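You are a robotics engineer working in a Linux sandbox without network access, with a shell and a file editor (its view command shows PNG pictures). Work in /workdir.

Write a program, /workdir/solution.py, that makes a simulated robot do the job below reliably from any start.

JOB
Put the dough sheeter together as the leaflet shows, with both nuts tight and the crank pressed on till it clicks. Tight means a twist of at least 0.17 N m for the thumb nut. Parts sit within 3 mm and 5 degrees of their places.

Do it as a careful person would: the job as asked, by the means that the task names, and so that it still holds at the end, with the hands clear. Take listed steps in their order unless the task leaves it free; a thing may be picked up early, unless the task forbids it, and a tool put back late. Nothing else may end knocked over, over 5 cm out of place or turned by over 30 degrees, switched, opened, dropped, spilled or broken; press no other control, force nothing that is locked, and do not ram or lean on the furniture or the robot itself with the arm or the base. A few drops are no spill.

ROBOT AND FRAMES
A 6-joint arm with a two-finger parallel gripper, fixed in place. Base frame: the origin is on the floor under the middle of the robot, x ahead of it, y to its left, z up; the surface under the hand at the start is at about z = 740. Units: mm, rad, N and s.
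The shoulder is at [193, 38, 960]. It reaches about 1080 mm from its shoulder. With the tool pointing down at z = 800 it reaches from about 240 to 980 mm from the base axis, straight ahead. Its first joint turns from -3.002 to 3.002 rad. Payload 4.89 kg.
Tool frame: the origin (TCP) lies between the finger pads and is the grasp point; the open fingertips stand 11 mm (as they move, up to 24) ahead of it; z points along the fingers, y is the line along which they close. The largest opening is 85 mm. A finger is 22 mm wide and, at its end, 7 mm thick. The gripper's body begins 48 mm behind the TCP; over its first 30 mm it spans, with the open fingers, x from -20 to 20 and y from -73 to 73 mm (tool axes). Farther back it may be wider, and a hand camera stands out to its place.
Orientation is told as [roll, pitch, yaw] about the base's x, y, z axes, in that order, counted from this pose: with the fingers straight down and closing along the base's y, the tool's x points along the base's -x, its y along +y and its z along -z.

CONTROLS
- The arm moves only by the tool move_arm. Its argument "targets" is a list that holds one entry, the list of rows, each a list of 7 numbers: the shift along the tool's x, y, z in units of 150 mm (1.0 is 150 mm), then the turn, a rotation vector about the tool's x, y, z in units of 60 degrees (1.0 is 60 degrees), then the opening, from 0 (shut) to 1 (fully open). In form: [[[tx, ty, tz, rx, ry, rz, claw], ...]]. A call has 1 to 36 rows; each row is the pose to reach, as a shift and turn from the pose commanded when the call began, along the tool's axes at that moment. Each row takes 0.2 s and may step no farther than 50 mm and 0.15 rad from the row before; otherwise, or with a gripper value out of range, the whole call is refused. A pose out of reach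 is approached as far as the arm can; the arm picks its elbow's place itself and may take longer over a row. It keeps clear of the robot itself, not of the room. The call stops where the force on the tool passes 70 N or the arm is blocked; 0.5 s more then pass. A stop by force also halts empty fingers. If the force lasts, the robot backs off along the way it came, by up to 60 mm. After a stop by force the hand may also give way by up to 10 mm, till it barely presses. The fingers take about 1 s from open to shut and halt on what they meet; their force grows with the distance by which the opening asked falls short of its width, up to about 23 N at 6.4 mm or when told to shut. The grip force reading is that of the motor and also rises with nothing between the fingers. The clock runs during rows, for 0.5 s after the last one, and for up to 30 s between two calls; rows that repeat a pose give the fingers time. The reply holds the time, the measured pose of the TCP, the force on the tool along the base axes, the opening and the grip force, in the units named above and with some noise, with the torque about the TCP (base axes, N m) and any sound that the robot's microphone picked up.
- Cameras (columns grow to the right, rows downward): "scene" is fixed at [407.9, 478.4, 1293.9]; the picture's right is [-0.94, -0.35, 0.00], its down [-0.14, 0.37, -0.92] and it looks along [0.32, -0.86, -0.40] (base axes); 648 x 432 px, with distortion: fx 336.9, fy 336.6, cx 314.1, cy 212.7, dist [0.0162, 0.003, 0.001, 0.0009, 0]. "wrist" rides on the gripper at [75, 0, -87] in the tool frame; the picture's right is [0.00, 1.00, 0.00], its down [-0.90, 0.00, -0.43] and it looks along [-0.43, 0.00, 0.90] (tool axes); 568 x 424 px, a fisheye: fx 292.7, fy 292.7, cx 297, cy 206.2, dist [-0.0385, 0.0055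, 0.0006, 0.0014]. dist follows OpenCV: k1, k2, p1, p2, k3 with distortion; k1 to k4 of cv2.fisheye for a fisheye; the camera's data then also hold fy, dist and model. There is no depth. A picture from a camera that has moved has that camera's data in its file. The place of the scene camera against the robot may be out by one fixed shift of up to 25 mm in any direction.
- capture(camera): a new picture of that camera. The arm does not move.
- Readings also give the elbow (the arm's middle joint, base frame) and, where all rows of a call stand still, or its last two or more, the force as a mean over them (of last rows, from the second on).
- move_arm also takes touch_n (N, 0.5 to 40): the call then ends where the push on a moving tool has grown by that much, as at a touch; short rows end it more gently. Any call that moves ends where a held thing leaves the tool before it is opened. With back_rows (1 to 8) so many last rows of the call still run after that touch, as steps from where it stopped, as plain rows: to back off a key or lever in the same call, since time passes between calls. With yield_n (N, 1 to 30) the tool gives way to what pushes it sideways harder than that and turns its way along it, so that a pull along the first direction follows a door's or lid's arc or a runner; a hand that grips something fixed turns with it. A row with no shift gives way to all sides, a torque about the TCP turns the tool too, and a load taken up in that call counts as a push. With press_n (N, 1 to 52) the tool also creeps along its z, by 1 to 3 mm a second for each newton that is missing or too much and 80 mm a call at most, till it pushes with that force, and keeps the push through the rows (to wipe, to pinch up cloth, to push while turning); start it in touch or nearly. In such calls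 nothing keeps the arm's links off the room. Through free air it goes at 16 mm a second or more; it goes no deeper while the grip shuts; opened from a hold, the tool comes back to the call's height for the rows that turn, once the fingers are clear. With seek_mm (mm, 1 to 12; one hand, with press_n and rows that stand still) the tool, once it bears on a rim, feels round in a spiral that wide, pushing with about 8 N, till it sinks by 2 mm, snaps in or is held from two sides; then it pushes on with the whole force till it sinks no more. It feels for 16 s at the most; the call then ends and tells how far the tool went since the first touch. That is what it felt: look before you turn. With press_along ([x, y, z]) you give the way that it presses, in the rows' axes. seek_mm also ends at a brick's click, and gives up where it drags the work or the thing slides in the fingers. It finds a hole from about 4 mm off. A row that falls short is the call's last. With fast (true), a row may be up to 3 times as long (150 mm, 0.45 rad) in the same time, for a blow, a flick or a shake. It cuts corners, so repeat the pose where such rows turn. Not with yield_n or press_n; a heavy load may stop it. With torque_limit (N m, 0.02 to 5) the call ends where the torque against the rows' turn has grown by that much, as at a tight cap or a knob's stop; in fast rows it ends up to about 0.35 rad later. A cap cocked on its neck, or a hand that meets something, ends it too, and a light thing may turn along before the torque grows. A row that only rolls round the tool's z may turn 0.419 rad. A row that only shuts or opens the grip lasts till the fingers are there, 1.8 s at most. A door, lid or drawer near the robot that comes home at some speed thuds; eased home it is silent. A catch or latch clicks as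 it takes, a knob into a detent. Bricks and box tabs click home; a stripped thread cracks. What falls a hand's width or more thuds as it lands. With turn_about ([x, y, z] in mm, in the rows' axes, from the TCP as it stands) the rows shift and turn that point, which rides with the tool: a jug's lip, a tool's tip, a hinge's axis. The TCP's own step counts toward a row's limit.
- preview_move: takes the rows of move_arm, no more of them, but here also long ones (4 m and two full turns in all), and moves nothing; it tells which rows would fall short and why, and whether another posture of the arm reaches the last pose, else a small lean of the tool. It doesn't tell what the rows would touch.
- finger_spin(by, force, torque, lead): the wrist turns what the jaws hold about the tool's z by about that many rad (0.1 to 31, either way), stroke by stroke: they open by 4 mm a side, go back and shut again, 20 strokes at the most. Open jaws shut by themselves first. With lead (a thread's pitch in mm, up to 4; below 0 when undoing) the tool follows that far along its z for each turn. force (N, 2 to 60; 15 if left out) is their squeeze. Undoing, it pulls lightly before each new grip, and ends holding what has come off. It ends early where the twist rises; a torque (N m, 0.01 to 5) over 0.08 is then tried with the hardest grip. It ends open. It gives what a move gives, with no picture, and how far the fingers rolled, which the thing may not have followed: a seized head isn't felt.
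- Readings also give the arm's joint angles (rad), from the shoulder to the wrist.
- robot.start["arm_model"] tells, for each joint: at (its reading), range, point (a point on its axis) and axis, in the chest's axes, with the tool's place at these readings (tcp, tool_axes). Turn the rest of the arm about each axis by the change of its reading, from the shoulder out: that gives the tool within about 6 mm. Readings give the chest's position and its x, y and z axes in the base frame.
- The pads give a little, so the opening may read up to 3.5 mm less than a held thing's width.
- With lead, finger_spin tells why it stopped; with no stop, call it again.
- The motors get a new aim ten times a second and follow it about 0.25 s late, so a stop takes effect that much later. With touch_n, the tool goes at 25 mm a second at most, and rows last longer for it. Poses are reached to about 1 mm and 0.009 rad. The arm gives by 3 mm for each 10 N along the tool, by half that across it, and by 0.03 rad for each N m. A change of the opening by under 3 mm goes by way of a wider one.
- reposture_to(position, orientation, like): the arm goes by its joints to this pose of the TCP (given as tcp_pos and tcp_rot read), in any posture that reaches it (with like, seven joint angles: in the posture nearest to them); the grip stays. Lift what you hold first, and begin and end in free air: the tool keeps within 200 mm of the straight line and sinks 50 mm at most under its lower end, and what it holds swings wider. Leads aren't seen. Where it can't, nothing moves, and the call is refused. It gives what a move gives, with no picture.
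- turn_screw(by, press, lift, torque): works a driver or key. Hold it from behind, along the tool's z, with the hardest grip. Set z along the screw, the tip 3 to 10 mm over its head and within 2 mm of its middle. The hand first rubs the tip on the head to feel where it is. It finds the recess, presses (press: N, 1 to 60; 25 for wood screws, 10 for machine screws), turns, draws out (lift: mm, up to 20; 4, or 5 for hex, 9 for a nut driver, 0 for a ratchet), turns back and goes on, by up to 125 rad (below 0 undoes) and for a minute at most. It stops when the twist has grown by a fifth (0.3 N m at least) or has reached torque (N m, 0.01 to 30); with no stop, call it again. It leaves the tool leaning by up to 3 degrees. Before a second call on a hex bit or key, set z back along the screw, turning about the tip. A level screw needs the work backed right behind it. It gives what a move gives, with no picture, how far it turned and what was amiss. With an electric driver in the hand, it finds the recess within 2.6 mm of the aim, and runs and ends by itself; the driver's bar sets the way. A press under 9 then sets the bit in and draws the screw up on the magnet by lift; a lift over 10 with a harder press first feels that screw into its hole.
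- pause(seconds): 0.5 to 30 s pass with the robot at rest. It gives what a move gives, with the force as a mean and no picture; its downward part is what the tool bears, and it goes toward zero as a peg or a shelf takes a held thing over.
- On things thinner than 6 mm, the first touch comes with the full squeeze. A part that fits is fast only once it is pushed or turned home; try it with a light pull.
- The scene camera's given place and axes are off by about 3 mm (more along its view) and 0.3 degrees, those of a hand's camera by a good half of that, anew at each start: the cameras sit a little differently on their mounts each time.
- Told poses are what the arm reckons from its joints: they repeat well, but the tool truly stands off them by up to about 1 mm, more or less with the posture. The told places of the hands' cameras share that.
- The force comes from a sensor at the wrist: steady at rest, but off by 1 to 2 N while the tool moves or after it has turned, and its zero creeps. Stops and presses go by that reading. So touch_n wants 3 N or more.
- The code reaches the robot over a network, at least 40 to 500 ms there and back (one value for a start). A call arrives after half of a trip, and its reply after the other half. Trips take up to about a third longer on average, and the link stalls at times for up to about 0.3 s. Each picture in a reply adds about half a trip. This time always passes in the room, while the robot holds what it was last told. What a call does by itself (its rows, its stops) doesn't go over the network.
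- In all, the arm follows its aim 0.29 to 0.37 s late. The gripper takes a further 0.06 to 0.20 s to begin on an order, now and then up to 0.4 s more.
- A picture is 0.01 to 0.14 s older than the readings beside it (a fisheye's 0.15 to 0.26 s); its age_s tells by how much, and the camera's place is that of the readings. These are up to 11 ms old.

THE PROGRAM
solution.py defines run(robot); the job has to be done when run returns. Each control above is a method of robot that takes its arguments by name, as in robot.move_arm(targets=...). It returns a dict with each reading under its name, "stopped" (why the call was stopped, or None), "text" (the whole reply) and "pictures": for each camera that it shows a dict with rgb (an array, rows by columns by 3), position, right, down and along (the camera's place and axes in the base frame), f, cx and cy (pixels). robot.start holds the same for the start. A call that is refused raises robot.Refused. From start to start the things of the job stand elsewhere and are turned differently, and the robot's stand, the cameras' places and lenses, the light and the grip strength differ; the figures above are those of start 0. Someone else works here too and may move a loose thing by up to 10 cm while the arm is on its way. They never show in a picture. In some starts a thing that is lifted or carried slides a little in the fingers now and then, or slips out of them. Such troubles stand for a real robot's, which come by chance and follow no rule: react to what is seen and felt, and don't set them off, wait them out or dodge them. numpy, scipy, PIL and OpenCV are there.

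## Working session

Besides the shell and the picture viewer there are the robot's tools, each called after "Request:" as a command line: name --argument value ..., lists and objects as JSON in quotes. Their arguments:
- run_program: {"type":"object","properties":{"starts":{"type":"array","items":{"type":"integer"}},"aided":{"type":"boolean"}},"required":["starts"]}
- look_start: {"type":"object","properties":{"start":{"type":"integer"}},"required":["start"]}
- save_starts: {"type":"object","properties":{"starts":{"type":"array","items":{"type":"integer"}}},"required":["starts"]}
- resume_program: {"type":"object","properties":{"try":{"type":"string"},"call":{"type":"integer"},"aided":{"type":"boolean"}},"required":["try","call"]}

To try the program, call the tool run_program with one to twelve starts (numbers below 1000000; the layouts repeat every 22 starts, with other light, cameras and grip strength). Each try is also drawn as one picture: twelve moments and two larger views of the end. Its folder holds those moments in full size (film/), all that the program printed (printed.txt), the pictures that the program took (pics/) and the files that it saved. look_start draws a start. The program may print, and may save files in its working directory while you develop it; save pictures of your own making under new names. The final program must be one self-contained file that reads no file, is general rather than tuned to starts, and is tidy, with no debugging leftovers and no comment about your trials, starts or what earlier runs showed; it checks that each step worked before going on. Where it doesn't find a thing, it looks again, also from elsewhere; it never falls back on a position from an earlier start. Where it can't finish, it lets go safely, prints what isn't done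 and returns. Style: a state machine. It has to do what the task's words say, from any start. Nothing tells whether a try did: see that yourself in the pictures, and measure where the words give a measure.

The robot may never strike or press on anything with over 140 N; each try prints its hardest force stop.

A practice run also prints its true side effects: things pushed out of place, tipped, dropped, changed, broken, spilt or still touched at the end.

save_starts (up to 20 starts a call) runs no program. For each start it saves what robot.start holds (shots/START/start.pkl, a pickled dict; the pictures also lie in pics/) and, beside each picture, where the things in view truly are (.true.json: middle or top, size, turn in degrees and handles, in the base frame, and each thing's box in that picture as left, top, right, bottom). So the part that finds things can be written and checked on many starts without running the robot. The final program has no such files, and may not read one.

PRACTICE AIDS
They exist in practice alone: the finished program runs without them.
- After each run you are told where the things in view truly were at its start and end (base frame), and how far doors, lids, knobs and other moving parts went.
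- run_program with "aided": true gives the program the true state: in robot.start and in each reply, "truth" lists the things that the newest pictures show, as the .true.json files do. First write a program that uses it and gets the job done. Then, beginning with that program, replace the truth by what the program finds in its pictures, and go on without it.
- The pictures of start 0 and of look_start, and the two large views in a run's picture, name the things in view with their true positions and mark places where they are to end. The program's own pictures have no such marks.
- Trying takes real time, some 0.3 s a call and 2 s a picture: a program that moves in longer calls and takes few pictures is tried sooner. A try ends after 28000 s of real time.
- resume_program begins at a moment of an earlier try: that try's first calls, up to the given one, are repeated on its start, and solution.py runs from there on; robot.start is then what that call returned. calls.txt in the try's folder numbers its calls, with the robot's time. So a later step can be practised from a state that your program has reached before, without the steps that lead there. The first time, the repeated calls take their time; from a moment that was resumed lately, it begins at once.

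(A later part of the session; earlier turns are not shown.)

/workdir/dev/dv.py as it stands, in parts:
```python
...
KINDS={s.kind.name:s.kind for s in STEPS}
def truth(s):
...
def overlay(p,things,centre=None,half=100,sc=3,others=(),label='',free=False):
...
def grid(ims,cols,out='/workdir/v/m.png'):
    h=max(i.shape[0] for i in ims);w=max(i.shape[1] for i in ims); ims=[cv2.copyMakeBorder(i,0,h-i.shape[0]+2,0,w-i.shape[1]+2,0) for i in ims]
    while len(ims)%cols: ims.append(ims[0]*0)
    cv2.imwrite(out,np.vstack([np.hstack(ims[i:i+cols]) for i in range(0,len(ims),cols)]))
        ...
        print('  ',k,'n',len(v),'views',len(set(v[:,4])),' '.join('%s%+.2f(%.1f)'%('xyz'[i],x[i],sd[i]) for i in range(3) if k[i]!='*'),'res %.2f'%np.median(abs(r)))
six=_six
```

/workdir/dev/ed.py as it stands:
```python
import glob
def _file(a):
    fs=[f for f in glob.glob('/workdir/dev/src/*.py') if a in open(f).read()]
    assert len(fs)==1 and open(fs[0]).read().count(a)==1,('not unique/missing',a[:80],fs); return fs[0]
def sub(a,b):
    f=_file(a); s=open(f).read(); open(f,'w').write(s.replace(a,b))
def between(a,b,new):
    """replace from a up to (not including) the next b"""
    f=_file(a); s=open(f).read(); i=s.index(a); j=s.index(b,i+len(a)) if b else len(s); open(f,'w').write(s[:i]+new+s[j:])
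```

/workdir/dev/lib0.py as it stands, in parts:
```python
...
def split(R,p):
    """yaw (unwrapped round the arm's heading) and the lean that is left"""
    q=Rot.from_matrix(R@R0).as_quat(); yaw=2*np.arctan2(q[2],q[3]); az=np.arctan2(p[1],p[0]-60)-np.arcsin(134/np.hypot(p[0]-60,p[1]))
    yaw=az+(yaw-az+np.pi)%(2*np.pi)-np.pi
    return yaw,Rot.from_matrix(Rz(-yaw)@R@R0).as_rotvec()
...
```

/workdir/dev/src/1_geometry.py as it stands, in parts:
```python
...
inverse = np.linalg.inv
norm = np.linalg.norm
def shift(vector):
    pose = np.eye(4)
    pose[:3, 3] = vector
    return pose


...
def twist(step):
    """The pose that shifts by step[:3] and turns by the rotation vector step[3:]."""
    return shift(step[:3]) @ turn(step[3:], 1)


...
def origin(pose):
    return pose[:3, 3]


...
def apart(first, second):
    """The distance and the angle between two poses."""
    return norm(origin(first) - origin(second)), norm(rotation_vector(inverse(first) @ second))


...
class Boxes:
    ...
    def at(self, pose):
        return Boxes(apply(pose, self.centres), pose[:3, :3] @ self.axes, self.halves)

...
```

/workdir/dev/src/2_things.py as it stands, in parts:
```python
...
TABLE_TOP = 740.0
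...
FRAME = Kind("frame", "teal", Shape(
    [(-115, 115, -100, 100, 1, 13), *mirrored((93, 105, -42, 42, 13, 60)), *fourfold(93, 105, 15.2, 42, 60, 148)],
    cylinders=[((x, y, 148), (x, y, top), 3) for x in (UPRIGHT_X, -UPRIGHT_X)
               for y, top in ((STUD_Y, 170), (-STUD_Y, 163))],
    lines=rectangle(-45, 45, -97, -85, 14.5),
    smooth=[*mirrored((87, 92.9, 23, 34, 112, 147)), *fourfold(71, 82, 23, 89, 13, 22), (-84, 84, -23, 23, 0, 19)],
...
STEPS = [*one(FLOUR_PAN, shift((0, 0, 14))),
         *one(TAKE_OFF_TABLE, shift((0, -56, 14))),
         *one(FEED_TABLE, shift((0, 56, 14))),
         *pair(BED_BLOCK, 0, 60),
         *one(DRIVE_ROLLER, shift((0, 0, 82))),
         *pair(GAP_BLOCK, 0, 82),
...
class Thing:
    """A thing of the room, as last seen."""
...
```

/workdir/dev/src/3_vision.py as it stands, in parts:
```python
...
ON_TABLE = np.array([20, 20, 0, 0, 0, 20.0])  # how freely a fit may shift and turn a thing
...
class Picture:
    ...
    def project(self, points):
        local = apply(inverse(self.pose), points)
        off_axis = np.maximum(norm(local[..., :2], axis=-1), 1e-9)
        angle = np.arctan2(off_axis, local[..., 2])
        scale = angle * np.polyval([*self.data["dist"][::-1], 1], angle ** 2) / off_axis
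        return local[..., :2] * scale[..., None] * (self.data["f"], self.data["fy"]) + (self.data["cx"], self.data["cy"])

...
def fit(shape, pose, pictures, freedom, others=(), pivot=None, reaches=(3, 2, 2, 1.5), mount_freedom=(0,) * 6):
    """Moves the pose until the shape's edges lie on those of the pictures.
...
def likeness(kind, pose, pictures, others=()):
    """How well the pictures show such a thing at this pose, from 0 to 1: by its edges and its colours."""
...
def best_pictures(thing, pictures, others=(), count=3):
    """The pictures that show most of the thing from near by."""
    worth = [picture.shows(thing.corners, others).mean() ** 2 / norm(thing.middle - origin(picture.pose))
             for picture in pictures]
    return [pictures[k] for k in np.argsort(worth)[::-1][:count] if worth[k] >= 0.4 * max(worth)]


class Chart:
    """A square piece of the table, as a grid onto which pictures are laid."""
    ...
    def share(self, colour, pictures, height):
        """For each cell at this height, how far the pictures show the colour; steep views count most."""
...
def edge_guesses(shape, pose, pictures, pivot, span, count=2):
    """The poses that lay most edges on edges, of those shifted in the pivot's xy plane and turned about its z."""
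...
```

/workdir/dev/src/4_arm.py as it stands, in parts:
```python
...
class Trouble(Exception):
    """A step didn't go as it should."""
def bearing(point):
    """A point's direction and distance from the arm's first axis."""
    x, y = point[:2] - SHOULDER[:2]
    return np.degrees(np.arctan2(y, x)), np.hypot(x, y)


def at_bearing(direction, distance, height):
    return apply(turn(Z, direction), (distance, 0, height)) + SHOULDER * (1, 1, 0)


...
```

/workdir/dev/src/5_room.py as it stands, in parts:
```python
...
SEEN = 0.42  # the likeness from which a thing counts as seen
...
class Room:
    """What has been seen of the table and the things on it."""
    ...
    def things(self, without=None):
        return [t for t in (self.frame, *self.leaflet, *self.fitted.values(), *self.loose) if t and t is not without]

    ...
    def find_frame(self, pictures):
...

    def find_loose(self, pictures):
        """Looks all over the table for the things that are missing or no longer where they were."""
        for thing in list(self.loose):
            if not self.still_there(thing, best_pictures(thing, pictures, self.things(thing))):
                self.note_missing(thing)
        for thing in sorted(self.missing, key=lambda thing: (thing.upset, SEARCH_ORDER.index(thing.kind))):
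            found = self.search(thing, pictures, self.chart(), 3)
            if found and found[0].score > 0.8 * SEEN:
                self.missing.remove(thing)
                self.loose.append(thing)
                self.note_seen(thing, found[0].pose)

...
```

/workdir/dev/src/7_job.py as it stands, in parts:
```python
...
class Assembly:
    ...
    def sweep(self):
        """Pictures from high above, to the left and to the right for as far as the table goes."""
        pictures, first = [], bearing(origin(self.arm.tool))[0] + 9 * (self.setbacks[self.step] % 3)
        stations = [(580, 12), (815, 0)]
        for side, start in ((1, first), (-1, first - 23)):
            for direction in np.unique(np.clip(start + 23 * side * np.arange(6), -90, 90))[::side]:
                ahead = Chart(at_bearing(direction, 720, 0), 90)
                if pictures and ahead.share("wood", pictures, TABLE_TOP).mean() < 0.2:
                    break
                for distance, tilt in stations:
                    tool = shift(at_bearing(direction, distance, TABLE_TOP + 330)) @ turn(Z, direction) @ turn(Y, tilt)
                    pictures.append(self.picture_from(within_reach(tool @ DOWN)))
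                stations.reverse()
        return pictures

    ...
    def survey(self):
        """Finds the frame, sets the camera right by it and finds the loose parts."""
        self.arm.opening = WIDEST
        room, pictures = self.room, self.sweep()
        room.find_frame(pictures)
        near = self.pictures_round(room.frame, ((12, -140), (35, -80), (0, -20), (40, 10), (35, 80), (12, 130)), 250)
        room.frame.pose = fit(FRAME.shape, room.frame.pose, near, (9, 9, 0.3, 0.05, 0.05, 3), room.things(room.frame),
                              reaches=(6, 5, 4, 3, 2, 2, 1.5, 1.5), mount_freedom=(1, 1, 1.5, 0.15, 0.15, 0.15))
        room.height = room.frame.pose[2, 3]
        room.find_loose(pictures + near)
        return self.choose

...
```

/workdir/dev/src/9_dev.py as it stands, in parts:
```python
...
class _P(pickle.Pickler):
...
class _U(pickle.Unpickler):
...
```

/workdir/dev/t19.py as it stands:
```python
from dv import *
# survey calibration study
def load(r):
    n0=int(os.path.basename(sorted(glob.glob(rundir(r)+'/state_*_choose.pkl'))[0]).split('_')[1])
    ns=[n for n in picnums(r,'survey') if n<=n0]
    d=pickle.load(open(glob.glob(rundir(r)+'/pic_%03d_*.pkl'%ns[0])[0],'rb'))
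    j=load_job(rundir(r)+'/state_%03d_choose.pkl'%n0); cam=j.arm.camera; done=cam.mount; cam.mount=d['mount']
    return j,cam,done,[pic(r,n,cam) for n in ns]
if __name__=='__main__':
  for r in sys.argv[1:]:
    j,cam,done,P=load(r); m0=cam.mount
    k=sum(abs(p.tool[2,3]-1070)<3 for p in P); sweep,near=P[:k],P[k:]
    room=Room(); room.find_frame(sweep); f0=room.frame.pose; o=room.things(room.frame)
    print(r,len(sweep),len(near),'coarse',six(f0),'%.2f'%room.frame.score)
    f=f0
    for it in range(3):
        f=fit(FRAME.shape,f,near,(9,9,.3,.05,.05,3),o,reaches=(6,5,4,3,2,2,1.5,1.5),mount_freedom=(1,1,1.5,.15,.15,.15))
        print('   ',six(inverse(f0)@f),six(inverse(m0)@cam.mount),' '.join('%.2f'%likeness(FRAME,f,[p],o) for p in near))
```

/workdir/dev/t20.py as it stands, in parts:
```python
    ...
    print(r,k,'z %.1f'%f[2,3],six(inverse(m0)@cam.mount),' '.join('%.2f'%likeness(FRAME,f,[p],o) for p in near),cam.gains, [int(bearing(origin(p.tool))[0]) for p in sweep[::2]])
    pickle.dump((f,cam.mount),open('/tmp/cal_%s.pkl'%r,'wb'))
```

View /workdir/v/m.png

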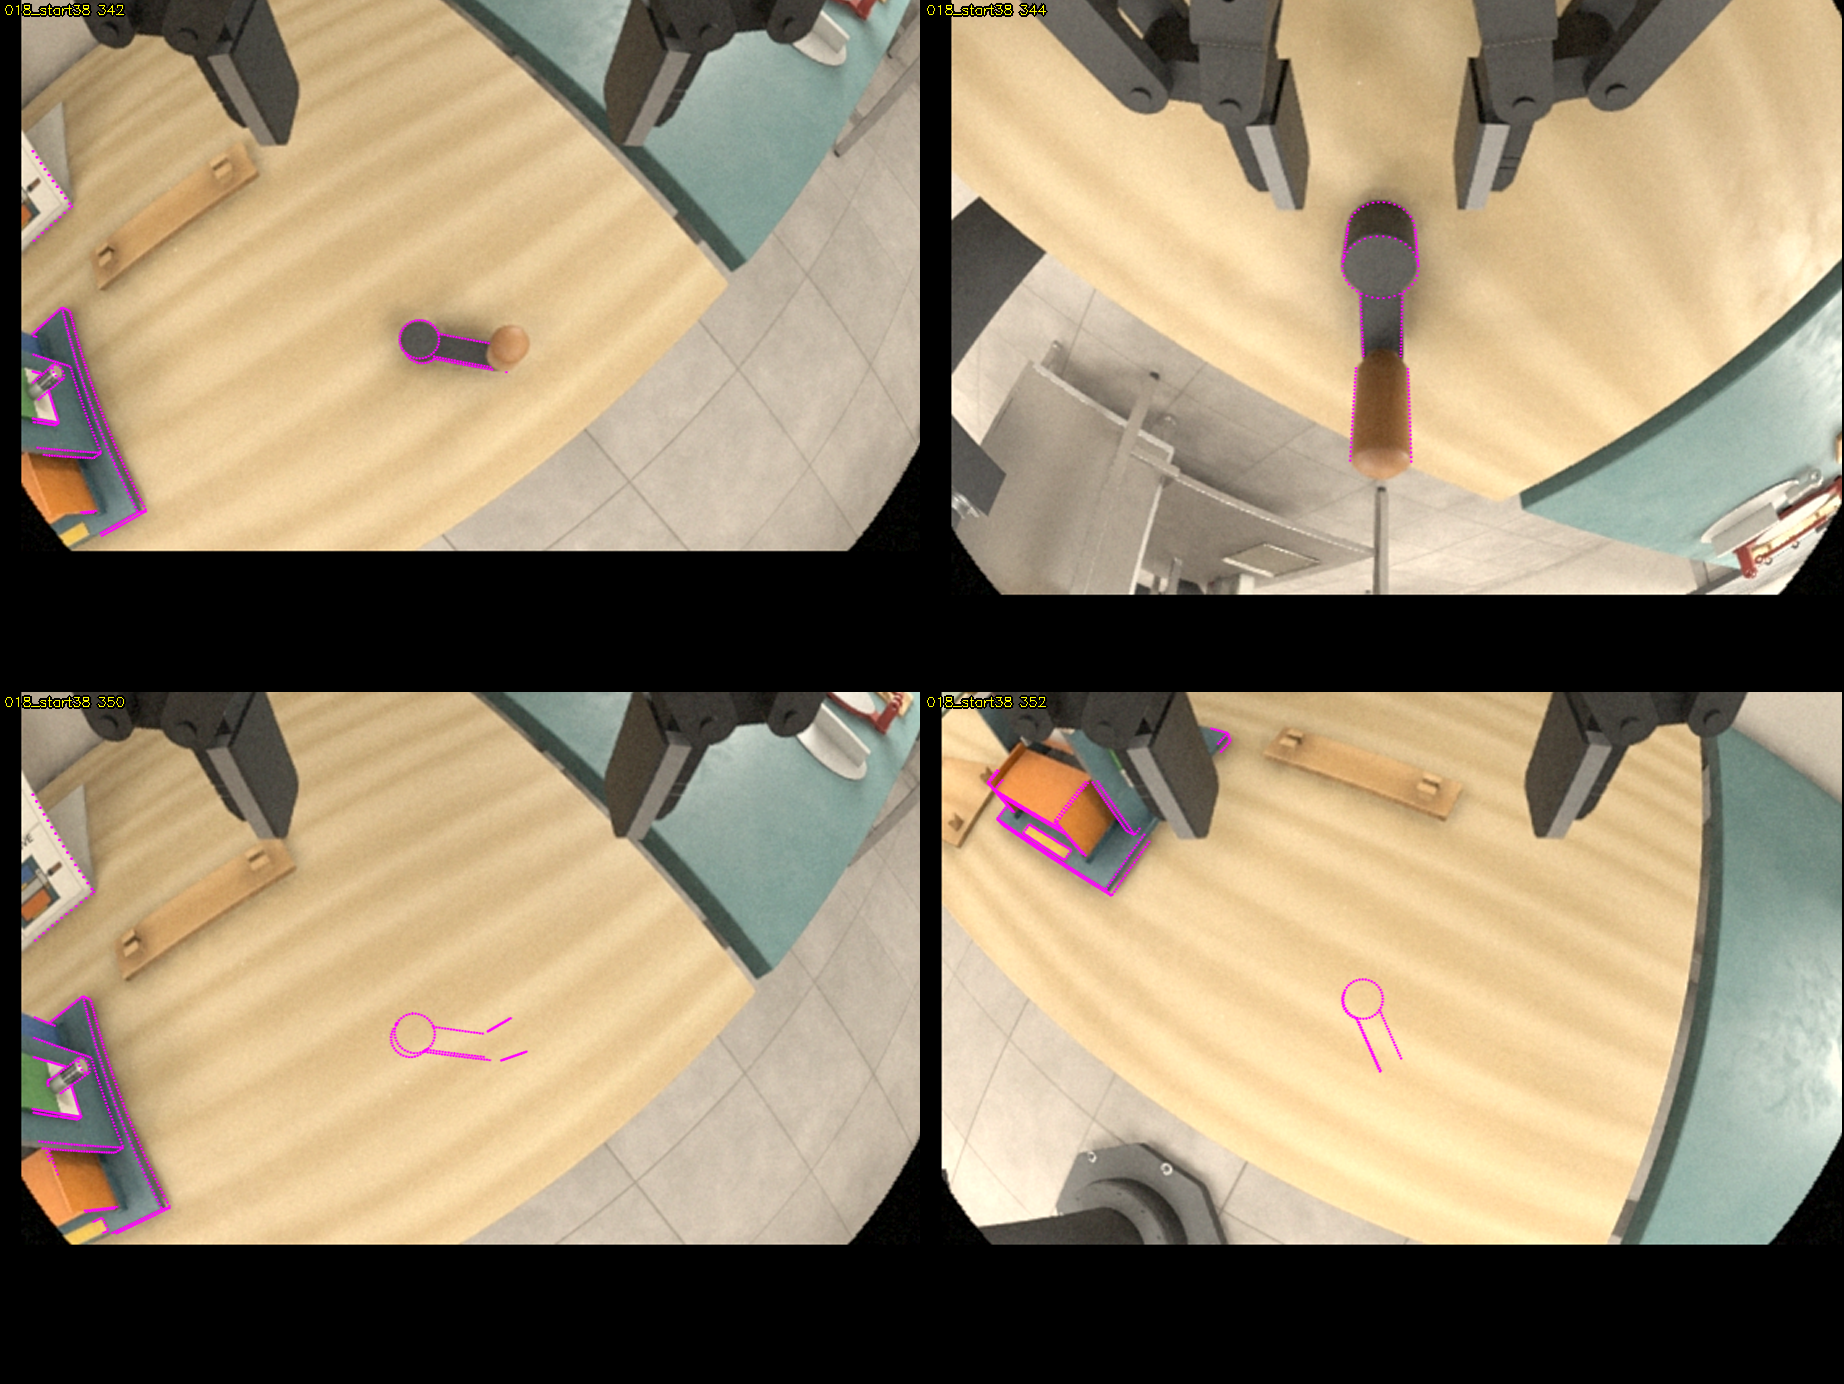

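```bash
cd /workdir/dev; export OMP_NUM_THREADS=1 OPENBLAS_NUM_THREADS=1; cat > t22.py <<'E'
from t19 import *
rng=np.random.default_rng(int(sys.argv[1]))
def A(f,near,sweep,o):
    return fit(FRAME.shape,f,near,(9,9,.3,.05,.05,3),o,reaches=(6,5,4,3,2,2,1.5,1.5),mount_freedom=(1,1,1.5,.15,.15,.15))
def B(f,near,sweep,o):
    return fit(FRAME.shape,f,near,(9,9,.1,.02,.02,3),o,reaches=np.geomspace(10,1.5,20),mount_freedom=(1,1,1.5,.1,.1,.1))
def C(f,near,sweep,o):
    f=fit(FRAME.shape,f,near,(9,9,0,0,0,3),o,reaches=np.linspace(10,3,12),mount_freedom=(1,1,1,.03,.03,.03))
    return fit(FRAME.shape,f,near,(9,9,.3,.05,.05,3),o,reaches=(4,3,3,2,2,1.5,1.5),mount_freedom=(1,1,1.5,.15,.15,.15))
for r in sys.argv[2:]:
    j,cam,done,P=load(r); sweep,near=P[:-6],P[-6:]; ft,mt=pickle.load(open('/tmp/cal_%s.pkl'%r,'rb')); o=j.room.leaflet
    for k in range(2):
        err=rng.normal(size=6)*(2.2,2.2,3.5,.35,.35,.35); m=mt@twist(err); cam.mount=m
        b=best_pictures(Thing(FRAME,ft),sweep); f0=fit(FRAME.shape,edge_guesses(FRAME.shape,ft,b[:2],shift(origin(ft)),2)[0],b,ON_TABLE)
        out=[]
        for g in (A,B,C):
            cam.mount=m; t=time.time(); f=g(f0,near,sweep,o); L=[likeness(FRAME,f,[p],o) for p in near]
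            out.append('%s %.2f %.2f d%.1f m%.1f %.1fs'%(g.__name__,min(L),np.mean(L),apart(f,ft)[0],apart(cam.mount,mt)[0],time.time()-t))
        print(r[9:],err.round(1),' | '.join(out),flush=True)
E
(python t22.py 1 $(cut -d' ' -f1-10 /tmp/all) > /tmp/a.txt &  python t22.py 2 $(cut -d' ' -f11-21 /tmp/all) > /tmp/b.txt; wait); cat /tmp/a.txt /tmp/b.txt
```

```text
0 [ 0.8  1.8  1.2 -0.5  0.3  0.2] A 0.06 0.31 d4.8 m3.7 0.4s | B 0.78 0.81 d0.0 m0.3 1.0s | C 0.78 0.81 d0.0 m0.2 1.0s
0 [-1.2  1.3  1.3  0.1  0.   0.2] A 0.78 0.81 d0.0 m0.1 0.4s | B 0.78 0.81 d0.0 m0.1 1.0s | C 0.78 0.81 d0.0 m0.1 1.0s
24 [-1.6 -0.4 -1.7  0.2  0.  -0.1] A 0.64 0.80 d0.0 m0.2 0.5s | B 0.64 0.80 d0.0 m0.2 1.1s | C 0.64 0.80 d0.0 m0.1 1.0s
24 [-1.7 -0.6  0.  -0.1  0.5  0.4] A 0.63 0.80 d0.0 m0.2 0.4s | B 0.63 0.79 d0.0 m0.4 1.0s | C 0.64 0.80 d0.0 m0.2 1.0s
25 [-6.  -4.2 -0.6 -0.1  0.1  0.1] A 0.07 0.34 d7.0 m6.6 0.5s | B 0.71 0.76 d0.4 m1.5 1.1s | C 0.77 0.82 d0.0 m0.2 1.0s
25 [ 4.7 -2.4 -1.3  0.7  0.2  0.2] A 0.08 0.25 d7.7 m6.2 0.4s | B 0.07 0.24 d7.4 m5.2 1.1s | C 0.07 0.26 d6.9 m3.9 1.1s
26 [-1.1 -3.6  0.6  0.  -0.4 -0.2] A 0.07 0.29 d5.4 m3.4 0.5s | B 0.63 0.80 d0.0 m0.3 1.0s | C 0.63 0.80 d0.0 m0.2 1.0s
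26 [-0.2 -2.1 -0.3  0.   0.  -0.2] A 0.62 0.80 d0.0 m0.4 0.4s | B 0.63 0.80 d0.0 m0.2 1.1s | C 0.63 0.80 d0.0 m0.1 1.0s
27 [ 1.3  2.   1.1 -0.3  0.3 -0.2] A 0.06 0.38 d3.8 m3.0 0.4s | B 0.77 0.82 d0.0 m0.3 1.1s | C 0.77 0.82 d0.0 m0.3 1.0s
27 [ 1.9 -2.4  3.2 -0.  -0.4 -0.1] A 0.77 0.82 d0.1 m0.3 0.4s | B 0.77 0.82 d0.0 m0.4 1.1s | C 0.77 0.82 d0.0 m0.2 1.0s
28 [ 0.1  0.6 -3.4 -0.4  0.1 -0.2] A 0.63 0.81 d0.0 m0.1 0.5s | B 0.63 0.81 d0.0 m0.2 1.1s | C 0.64 0.81 d0.0 m0.1 1.1s
28 [ 0.5  1.7 -5.8  0.1  0.4 -0.1] A 0.63 0.81 d0.1 m0.3 0.5s | B 0.64 0.81 d0.0 m0.5 1.1s | C 0.64 0.81 d0.0 m0.3 1.0s
29 [-1.8  1.7  0.9  0.3 -0.1 -0.5] A 0.74 0.77 d0.1 m0.9 0.4s | B 0.75 0.79 d0.0 m0.4 1.0s | C 0.76 0.79 d0.0 m0.2 1.0s
29 [-0.2 -1.   2.7  0.1 -0.6 -0.4] A 0.75 0.78 d0.2 m0.3 0.4s | B 0.74 0.78 d0.0 m0.4 1.0s | C 0.75 0.78 d0.0 m0.2 1.0s
30 [ 1.9  1.5 -2.2 -0.   0.2  0.2] A 0.66 0.81 d0.0 m0.3 0.4s | B 0.66 0.81 d0.0 m0.0 1.0s | C 0.66 0.81 d0.0 m0.0 1.1s
30 [ 1.9  0.6 -0.3 -0.1  0.4 -0.8] A 0.25 0.48 d2.2 m1.1 0.4s | B 0.65 0.80 d0.0 m0.8 1.0s | C 0.67 0.81 d0.0 m0.7 1.0s
31 [-0.3  0.1 -5.   0.1 -0.2  0.3] A 0.43 0.57 d1.1 m1.8 0.5s | B 0.76 0.82 d0.0 m0.4 1.1s | C 0.77 0.82 d0.0 m0.3 1.0s
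31 [-0.3  1.5  4.3  0.1 -0.3 -0.5] A 0.08 0.33 d4.0 m4.5 0.4s | B 0.76 0.82 d0.0 m0.1 1.0s | C 0.76 0.83 d0.0 m0.1 1.0s
32 [ 3.9 -0.2 -2.4  0.1 -0.1  0.3] A 0.07 0.23 d5.2 m5.4 0.4s | B 0.74 0.77 d0.0 m0.5 1.1s | C 0.74 0.77 d0.0 m0.3 1.0s
32 [ 0.1  0.  -2.5  0.2 -0.4  0.2] A 0.09 0.29 d5.6 m1.7 0.4s | B 0.74 0.77 d0.0 m0.6 1.0s | C 0.74 0.77 d0.0 m0.5 0.9s
33 [ 0.4 -1.2 -1.4 -0.9  0.6  0.4] A 0.07 0.22 d6.2 m1.6 0.5s | B 0.79 0.83 d0.0 m0.6 1.0s | C 0.79 0.83 d0.0 m0.3 1.0s
33 [-0.7  1.7  1.  -0.2  0.3 -0.1] A 0.15 0.40 d2.7 m3.2 0.4s | B 0.80 0.83 d0.0 m0.5 1.0s | C 0.80 0.83 d0.0 m0.3 1.0s
34 [-0.7 -1.7  1.6 -0.   0.2 -0.2] A 0.81 0.82 d0.0 m0.3 0.5s | B 0.81 0.82 d0.0 m0.4 1.1s | C 0.81 0.82 d0.0 m0.3 1.0s
34 [ 0.3 -2.   2.9  0.1  0.1  0.1] A 0.80 0.82 d0.0 m0.1 0.4s | B 0.80 0.82 d0.0 m0.1 1.0s | C 0.81 0.82 d0.0 m0.0 1.0s
35 [-2.2  1.7  7.2 -0.6 -0.6 -0.5] A 0.04 0.24 d9.1 m7.8 0.5s | B 0.05 0.23 d7.2 m6.6 1.0s | C 0.04 0.25 d6.7 m4.5 0.9s
35 [1.9 0.3 3.8 0.3 0.1 0.1] A 0.81 0.83 d0.0 m0.2 0.4s | B 0.81 0.83 d0.0 m0.1 1.1s | C 0.81 0.83 d0.0 m0.1 1.0s
36 [-0.4  1.9 -4.  -0.1  0.1  0.6] A 0.74 0.80 d0.1 m0.4 0.5s | B 0.75 0.80 d0.0 m0.3 1.1s | C 0.75 0.80 d0.0 m0.3 1.0s
36 [-1.7 -2.4 -2.   0.3 -0.1  0.5] A 0.10 0.36 d3.4 m3.9 0.5s | B 0.75 0.80 d0.0 m0.4 1.1s | C 0.75 0.80 d0.0 m0.3 1.1s
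37 [-4.1  2.5  3.6 -0.5  0.1  0.4] A 0.06 0.27 d5.2 m6.2 0.4s | B 0.61 0.68 d0.5 m0.9 1.0s | C 0.59 0.76 d0.1 m0.2 1.0s
37 [ 0.2  2.2  8.3  0.1 -0.1 -0.3] A 0.18 0.31 d4.6 m6.9 0.4s | B 0.59 0.76 d0.0 m0.2 1.0s | C 0.59 0.76 d0.0 m0.1 1.0s
38 [ 1.4 -0.4 -0.6 -0.   0.2 -0.4] A 0.78 0.81 d0.1 m0.1 0.4s | B 0.78 0.82 d0.0 m0.4 1.1s | C 0.78 0.82 d0.0 m0.3 1.0s
38 [-3.4 -5.4  4.2  0.   0.5 -0. ] A 0.10 0.28 d3.1 m6.2 0.4s | B 0.78 0.82 d0.0 m0.7 1.0s | C 0.78 0.82 d0.0 m0.4 1.0s
39 [-1.6  1.1 -0.3 -0.4 -0.3  0.6] A 0.13 0.33 d3.9 m2.3 0.4s | B 0.76 0.82 d0.0 m0.7 1.1s | C 0.77 0.82 d0.0 m0.5 1.1s
39 [ 0.8  0.9 -1.  -0.2  0.3 -0. ] A 0.78 0.82 d0.1 m0.1 0.4s | B 0.78 0.82 d0.0 m0.3 1.1s | C 0.78 0.82 d0.0 m0.2 1.0s
40 [-1.7 -0.3 -3.2  0.1  0.4 -0.3] A 0.64 0.80 d0.0 m0.6 0.4s | B 0.65 0.80 d0.0 m0.7 1.0s | C 0.64 0.80 d0.0 m0.4 1.0s
40 [ 3.1 -1.5  0.5 -0.3 -0.1  0. ] A 0.65 0.79 d0.1 m0.6 0.4s | B 0.65 0.80 d0.0 m0.3 1.1s | C 0.64 0.80 d0.0 m0.1 1.0s
41 [-1.  -1.5 -2.4 -0.3 -0.5 -0.1] A 0.32 0.55 d1.5 m1.9 0.5s | B 0.78 0.80 d0.0 m0.6 1.0s | C 0.78 0.80 d0.0 m0.4 1.0s
41 [ 0.9  2.   2.3  0.9  0.1 -0.2] A 0.76 0.80 d0.1 m0.4 0.4s | B 0.77 0.80 d0.0 m0.7 0.9s | C 0.78 0.80 d0.1 m0.4 0.9s
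42 [ 4.1 -2.3  3.4 -0.3  0.1 -0.7] A 0.45 0.60 d0.8 m3.0 0.4s | B 0.62 0.80 d0.0 m0.4 1.0s | C 0.63 0.79 d0.0 m0.4 1.0s
42 [ 2.  -0.3 -3.4  0.6  0.3  0. ] A 0.06 0.25 d6.4 m4.8 0.4s | B 0.53 0.65 d0.8 m0.9 0.9s | C 0.61 0.77 d0.2 m0.4 0.9s
43 [-1.6 -0.1 -0.6  0.3  0.3 -0.2] A 0.75 0.79 d0.0 m0.5 0.4s | B 0.75 0.78 d0.0 m0.6 1.0s | C 0.75 0.78 d0.1 m0.4 1.0s
43 [-1.2 -1.2 -4.7 -0.2 -0.   0.2] A 0.76 0.78 d0.1 m0.4 0.4s | B 0.75 0.79 d0.0 m0.3 0.9s | C 0.75 0.79 d0.0 m0.2 0.9s
```

```bash
cd /workdir/dev; export OMP_NUM_THREADS=1 OPENBLAS_NUM_THREADS=1; python - <<'E'
s=open('t22.py').read()
s=s.replace("for r in sys.argv[2:]:","""def D(f,near,sweep,o):
    f=fit(FRAME.shape,f,near,(9,9,0,0,0,3),o,reaches=np.geomspace(18,3,24),mount_freedom=(1,1,1,.03,.03,.03))
    return fit(FRAME.shape,f,near,(9,9,.3,.05,.05,3),o,reaches=(4,3,3,2,2,1.5,1.5),mount_freedom=(1,1,1.5,.15,.15,.15))
def E(f,near,sweep,o):
    places=[origin(edge_guesses(FRAME.shape,f,[p],shift(origin(f)),0,1)[0]) for p in near]
    return C(shift(np.mean(places,0)-origin(f))@f,near,sweep,o)
for r in sys.argv[2:]:""").replace("(A,B,C)","(C,D,E)").replace("(2.2,2.2,3.5,.35,.35,.35)","(3.2,3.2,4.5,.45,.45,.45)")
open('t22.py','w').write(s)
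E
(python t22.py 1 $(cut -d' ' -f1-10 /tmp/all) > /tmp/a.txt &  python t22.py 2 $(cut -d' ' -f11-21 /tmp/all) > /tmp/b.txt; wait); cat /tmp/a.txt /tmp/b.txt | grep " 0\.[0-4]. "; cat /tmp/a.txt /tmp/b.txt | wc -l
```

```text
0 [ 1.1  2.6  1.5 -0.6  0.4  0.2] C 0.05 0.31 d5.9 m4.3 1.1s | D 0.78 0.81 d0.0 m0.3 1.8s | E 0.78 0.81 d0.0 m0.3 1.2s
0 [-1.7  1.9  1.6  0.1  0.   0.2] C 0.78 0.81 d0.0 m0.1 1.1s | D 0.78 0.81 d0.0 m0.1 1.8s | E 0.78 0.81 d0.0 m0.1 1.0s
24 [-2.4 -0.5 -2.2  0.3  0.  -0.1] C 0.64 0.80 d0.0 m0.2 1.0s | D 0.64 0.80 d0.0 m0.2 1.9s | E 0.64 0.80 d0.0 m0.2 1.3s
25 [-8.7 -6.  -0.8 -0.2  0.1  0.1] C 0.09 0.34 d8.3 m8.9 1.1s | D 0.77 0.82 d0.0 m0.1 1.9s | E 0.78 0.82 d0.0 m0.2 1.3s
25 [ 6.8 -3.6 -1.7  0.9  0.3  0.3] C 0.06 0.22 d10.1 m6.1 1.1s | D 0.08 0.28 d7.5 m4.2 1.8s | E 0.05 0.23 d6.3 m5.6 1.1s
26 [-1.6 -5.3  0.8  0.  -0.6 -0.3] C 0.08 0.31 d6.3 m4.3 1.1s | D 0.63 0.80 d0.0 m0.2 1.8s | E 0.63 0.80 d0.0 m0.2 1.3s
27 [ 1.9  2.9  1.4 -0.4  0.3 -0.2] C 0.15 0.43 d2.9 m1.9 1.1s | D 0.77 0.82 d0.0 m0.3 2.0s | E 0.77 0.82 d0.0 m0.3 1.2s
28 [ 0.2  0.9 -4.4 -0.5  0.1 -0.2] C 0.64 0.81 d0.0 m0.2 1.1s | D 0.64 0.81 d0.0 m0.2 1.8s | E 0.64 0.81 d0.0 m0.2 1.2s
28 [ 0.8  2.4 -7.4  0.1  0.6 -0.1] C 0.63 0.81 d0.0 m0.4 1.1s | D 0.64 0.81 d0.0 m0.4 1.9s | E 0.64 0.81 d0.0 m0.4 1.1s
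30 [ 2.8  2.2 -2.9 -0.   0.2  0.2] C 0.66 0.81 d0.0 m0.0 1.1s | D 0.66 0.81 d0.0 m0.0 1.9s | E 0.66 0.81 d0.0 m0.0 1.3s
31 [-0.4  0.1 -6.4  0.1 -0.3  0.4] C 0.76 0.82 d0.0 m0.4 1.2s | D 0.76 0.82 d0.0 m0.4 1.9s | E 0.76 0.82 d0.0 m0.4 1.3s
32 [ 5.6 -0.4 -3.1  0.1 -0.1  0.4] C 0.07 0.28 d5.8 m5.6 1.1s | D 0.73 0.77 d0.0 m0.3 1.9s | E 0.73 0.77 d0.0 m0.3 1.3s
32 [ 0.1  0.  -3.2  0.2 -0.5  0.3] C 0.67 0.74 d0.4 m0.9 1.0s | D 0.74 0.77 d0.0 m0.6 1.8s | E 0.73 0.77 d0.0 m0.6 1.1s
33 [ 0.6 -1.7 -1.9 -1.1  0.8  0.5] C 0.07 0.26 d6.3 m2.8 1.2s | D 0.79 0.83 d0.0 m0.5 1.8s | E 0.79 0.83 d0.0 m0.5 1.2s
34 [ 0.4 -2.9  3.8  0.1  0.1  0.2] C 0.81 0.82 d0.0 m0.0 1.1s | D 0.81 0.82 d0.0 m0.0 2.0s | E 0.81 0.82 d0.0 m0.0 1.1s
35 [-3.2  2.5  9.3 -0.7 -0.8 -0.7] C 0.05 0.17 d9.9 m8.6 1.1s | D 0.06 0.24 d6.1 m3.6 1.9s | E 0.06 0.17 d3.2 m7.9 1.3s
35 [2.7 0.4 4.9 0.3 0.1 0.1] C 0.81 0.83 d0.0 m0.1 1.1s | D 0.81 0.83 d0.0 m0.1 1.8s | E 0.81 0.83 d0.0 m0.1 1.1s
36 [-0.5  2.8 -5.1 -0.2  0.1  0.8] C 0.75 0.80 d0.0 m0.4 1.1s | D 0.75 0.80 d0.0 m0.4 1.9s | E 0.75 0.80 d0.0 m0.4 1.3s
36 [-2.4 -3.5 -2.5  0.4 -0.1  0.6] C 0.05 0.32 d6.8 m6.1 1.2s | D 0.75 0.80 d0.0 m0.4 1.9s | E 0.75 0.80 d0.0 m0.4 1.1s
37 [-6.   3.6  4.7 -0.6  0.1  0.5] C 0.05 0.24 d5.3 m4.8 1.2s | D 0.59 0.76 d0.0 m0.4 1.9s | E 0.59 0.76 d0.1 m0.3 1.2s
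37 [ 0.3  3.2 10.7  0.1 -0.1 -0.3] C 0.57 0.75 d0.1 m0.4 1.1s | D 0.59 0.76 d0.0 m0.1 1.9s | E 0.59 0.76 d0.0 m0.1 1.1s
38 [-4.9 -7.8  5.4  0.   0.7 -0. ] C 0.06 0.33 d4.8 m6.2 1.1s | D 0.78 0.82 d0.0 m0.5 1.9s | E 0.78 0.82 d0.0 m0.5 1.1s
40 [-2.4 -0.4 -4.1  0.1  0.5 -0.4] C 0.64 0.80 d0.0 m0.6 1.1s | D 0.64 0.80 d0.0 m0.6 1.8s | E 0.64 0.80 d0.0 m0.6 1.3s
42 [ 2.9 -0.5 -4.4  0.8  0.3  0. ] C 0.08 0.23 d6.6 m4.0 1.0s | D 0.62 0.79 d0.0 m0.4 1.9s | E 0.62 0.79 d0.0 m0.4 1.1s
43 [-2.4 -0.1 -0.7  0.3  0.4 -0.3] C 0.75 0.79 d0.1 m0.5 1.0s | D 0.75 0.79 d0.1 m0.5 1.8s | E 0.75 0.79 d0.1 m0.5 1.3s
43 [-1.8 -1.7 -6.1 -0.3 -0.   0.3] C 0.76 0.79 d0.0 m0.2 1.1s | D 0.76 0.79 d0.0 m0.2 1.8s | E 0.76 0.79 d0.0 m0.2 1.0s
42
```

```bash
cd /workdir/dev; export OMP_NUM_THREADS=1 OPENBLAS_NUM_THREADS=1; cat > e1.py <<'E'
from ed import *
sub('''                ahead = Chart(at_bearing(direction, 720, 0), 90)
                if pictures and ahead.share("wood", pictures, TABLE_TOP).mean() < 0.2:
''','''                ahead = Chart(at_bearing(direction, 720, 0), 90)
                if pictures and sum(ahead.share(c, pictures, TABLE_TOP) for c in ("wood", FRAME.colour)).mean() < 0.2:
''')
between('''        room.frame.pose = fit(FRAME.shape, room.frame.pose, near, (9, 9''','''        room.find_loose(pictures + near)''','''        room.calibrate(near)
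''')
sub('''    def find_loose(self, pictures):''','''    def calibrate(self, pictures):
        """Sets the frame's place and the camera's place on the tool right, by views of the frame from all round."""
        camera, told = pictures[0].camera, pictures[0].camera.mount
        rough = fit(FRAME.shape, self.frame.pose, pictures, (9, 9, 0, 0, 0, 3), self.leaflet,
                    reaches=np.geomspace(18, 3, 24), mount_freedom=(1, 1, 1, 0.03, 0.03, 0.03))
        pose = fit(FRAME.shape, rough, pictures, (9, 9, 0.3, 0.05, 0.05, 3), self.leaflet,
                   reaches=(4, 3, 3, 2, 2, 1.5, 1.5), mount_freedom=(1.5, 1.5, 2, 0.2, 0.2, 0.2))
        if likeness(FRAME, pose, pictures, self.leaflet) < 1.4 * SEEN:
            camera.mount = told
            raise Trouble("the views of the frame don't agree")
        self.frame.pose, self.height = pose, pose[2, 3]

    def find_loose(self, pictures):''')
E
python e1.py; cat > t23.py <<'E'
from t19 import *
for r in sys.argv[1:]:
    j,cam,done,P=load(r); sweep,near=P[:-6],P[-6:]; room=Room(); t=time.time(); room.find_frame(sweep); room.calibrate(near); room.find_loose(P); t=time.time()-t
    T=truth(int(r.split('start')[1])); out=[]
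    for th in room.loose:
        same=[x for x in T if x.kind is th.kind]; d=min([norm((x.middle-th.middle)[:2]) for x in same],default=-1)
        o=room.things(th); s=likeness(th.kind,th.pose,best_pictures(th,P,o),o); full=len(same)==sum(s_.kind is th.kind for s_ in STEPS)
        if (d>3.5 and full) or s<.55: out.append('%s %.2f d%.0f%s r%.0f'%(th.kind.name,s,d,'' if full else '?',bearing(th.middle)[1]))
    print(r[9:],len(sweep),'%.0fs'%t,'missing',[m.kind.name for m in room.missing],'; '.join(out),flush=True)
    _P(open('/tmp/room_%s.pkl'%r,'wb')).dump((room,cam))
E
sed -i 's/^six=_six/six=_six; __all__=[k for k in globals() if not k.startswith("__")]/' dv.py; sed -i 's/^from t19 import \*/from dv import *\nfrom t19 import load/' t23.py
(python t23.py $(cut -d' ' -f1-10 /tmp/all) > /tmp/a.txt &  python t23.py $(cut -d' ' -f11-21 /tmp/all) > /tmp/b.txt; wait); cat /tmp/a.txt /tmp/b.txt
```

```text
0 10 38s missing [] 
24 8 39s missing [] feed table 0.37 d6 r937; flour pan 0.55 d0 r876; crank 0.43 d-1? r845
25 10 42s missing [] flour pan 0.49 d1 r758
26 10 41s missing [] 
27 8 35s missing [] flour pan 0.53 d1 r797
28 10 36s missing [] 
29 10 36s missing [] flour pan 0.49 d3 r777
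30 10 37s missing [] plain roller 0.54 d0 r590
31 4 29s missing [] 
32 4 30s missing [] plain roller 0.37 d3 r644; feed table 0.49 d2 r869; gap block 0.53 d2 r638; gap block 0.49 d1 r942; top block 0.53 d3 r961
33 10 38s missing [] plain roller 0.38 d3 r586
34 10 41s missing [] flour pan 0.47 d1 r716
35 10 43s missing [] feed table 0.54 d3 r947
36 12 43s missing [] cap bar 0.34 d740 r1243
37 4 31s missing [] flour pan 0.52 d0 r829; gap block 0.50 d0 r925
38 14 39s missing [] plain roller 0.47 d1 r665; flour pan 0.51 d3 r928
39 4 31s missing [] flour pan 0.54 d2 r918
40 8 36s missing [] flour pan 0.35 d38 r728
41 8 34s missing [] drive roller 0.53 d2 r630; plain roller 0.53 d0 r704
42 8 33s missing [] plain roller 0.57 d545 r1189; flour pan 0.46 d1 r872
43 8 34s missing [] flour pan 0.48 d2 r819; bed block 0.57 d4 r1024; crank 0.52 d-1? r624
```

```bash
cd /workdir/dev; export OMP_NUM_THREADS=1 OPENBLAS_NUM_THREADS=1; cat > t24.py <<'E'
from dv import *
from t19 import load
ims=[]
for a in sys.argv[1:]:
    s,name=a.split(':'); r=[x for x in open('/tmp/all').read().split() if x.endswith('start'+s)][0]; kind=[k for n,k in KINDS.items() if n.startswith(name)][0]
    room,cam=_U(open('/tmp/room_%s.pkl'%r,'rb')).load(); _,c,_,P=load(r); c.mount=cam.mount
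    T=[x for x in truth(int(s)) if x.kind is kind]; M=[x for x in room.loose if x.kind is kind]
    t=max(T,key=lambda t:min(norm(t.middle-m.middle) for m in M)) if T else M[0]; m=max(M,key=lambda m:min([norm(t.middle-m.middle) for t in T],default=0)); o=room.things(m)
    B=best_pictures(t,P,o); tp=fit(kind.shape,t.pose,B,ON_TABLE,o)
    print(a,'true-fit',likeness(kind,tp,B,o).round(2),[likeness(kind,tp,[p],o).round(2) for p in B],six(inverse(t.pose)@m.pose))
    for p in B: ims.append(overlay(p,[m],centre=p.project(t.middle),half=100,sc=2,others=o,label='%s %d'%(a,p.n)))
    ch=Chart(t.middle,150); patch=(kind.patch or kind.shape.hull).at(t.pose); sh=ch.share(kind.colour,P,np.average(patch.centres[:,2],weights=patch.halves.prod(1)))
    ims.append(cv2.resize(cv2.cvtColor((sh*255).astype(np.uint8),cv2.COLOR_GRAY2BGR),None,fx=3,fy=3))
grid(ims,4)
E
python t24.py 24:feed 33:plain 36:cap 40:flour 42:plain
```

```text
24:feed true-fit 0.67 [np.float64(0.75), np.float64(0.59), np.float64(0.67)] (-5.94  0.30  0.19 | 0.00  0.00  0.26)
33:plain true-fit 0.45 [np.float64(0.4), np.float64(0.33), np.float64(0.59)] ( 0.58 -2.87 -0.02 | 0.00  0.00 179.15)
36:cap true-fit 0.64 [np.float64(0.58), np.float64(0.72), np.float64(0.61)] (-691.40 371.95  0.05 | 0.00  0.00  1.97)
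40:flour true-fit 0.52 [np.float64(0.62), np.float64(0.46), np.float64(0.45)] (-38.46 -0.36 -0.02 |-0.00 -0.00 -179.79)
42:plain true-fit 0.43 [np.float64(0.46), np.float64(0.47), np.float64(0.35)] (123.28 530.37 -0.30 | 0.00  0.00 179.27)
```

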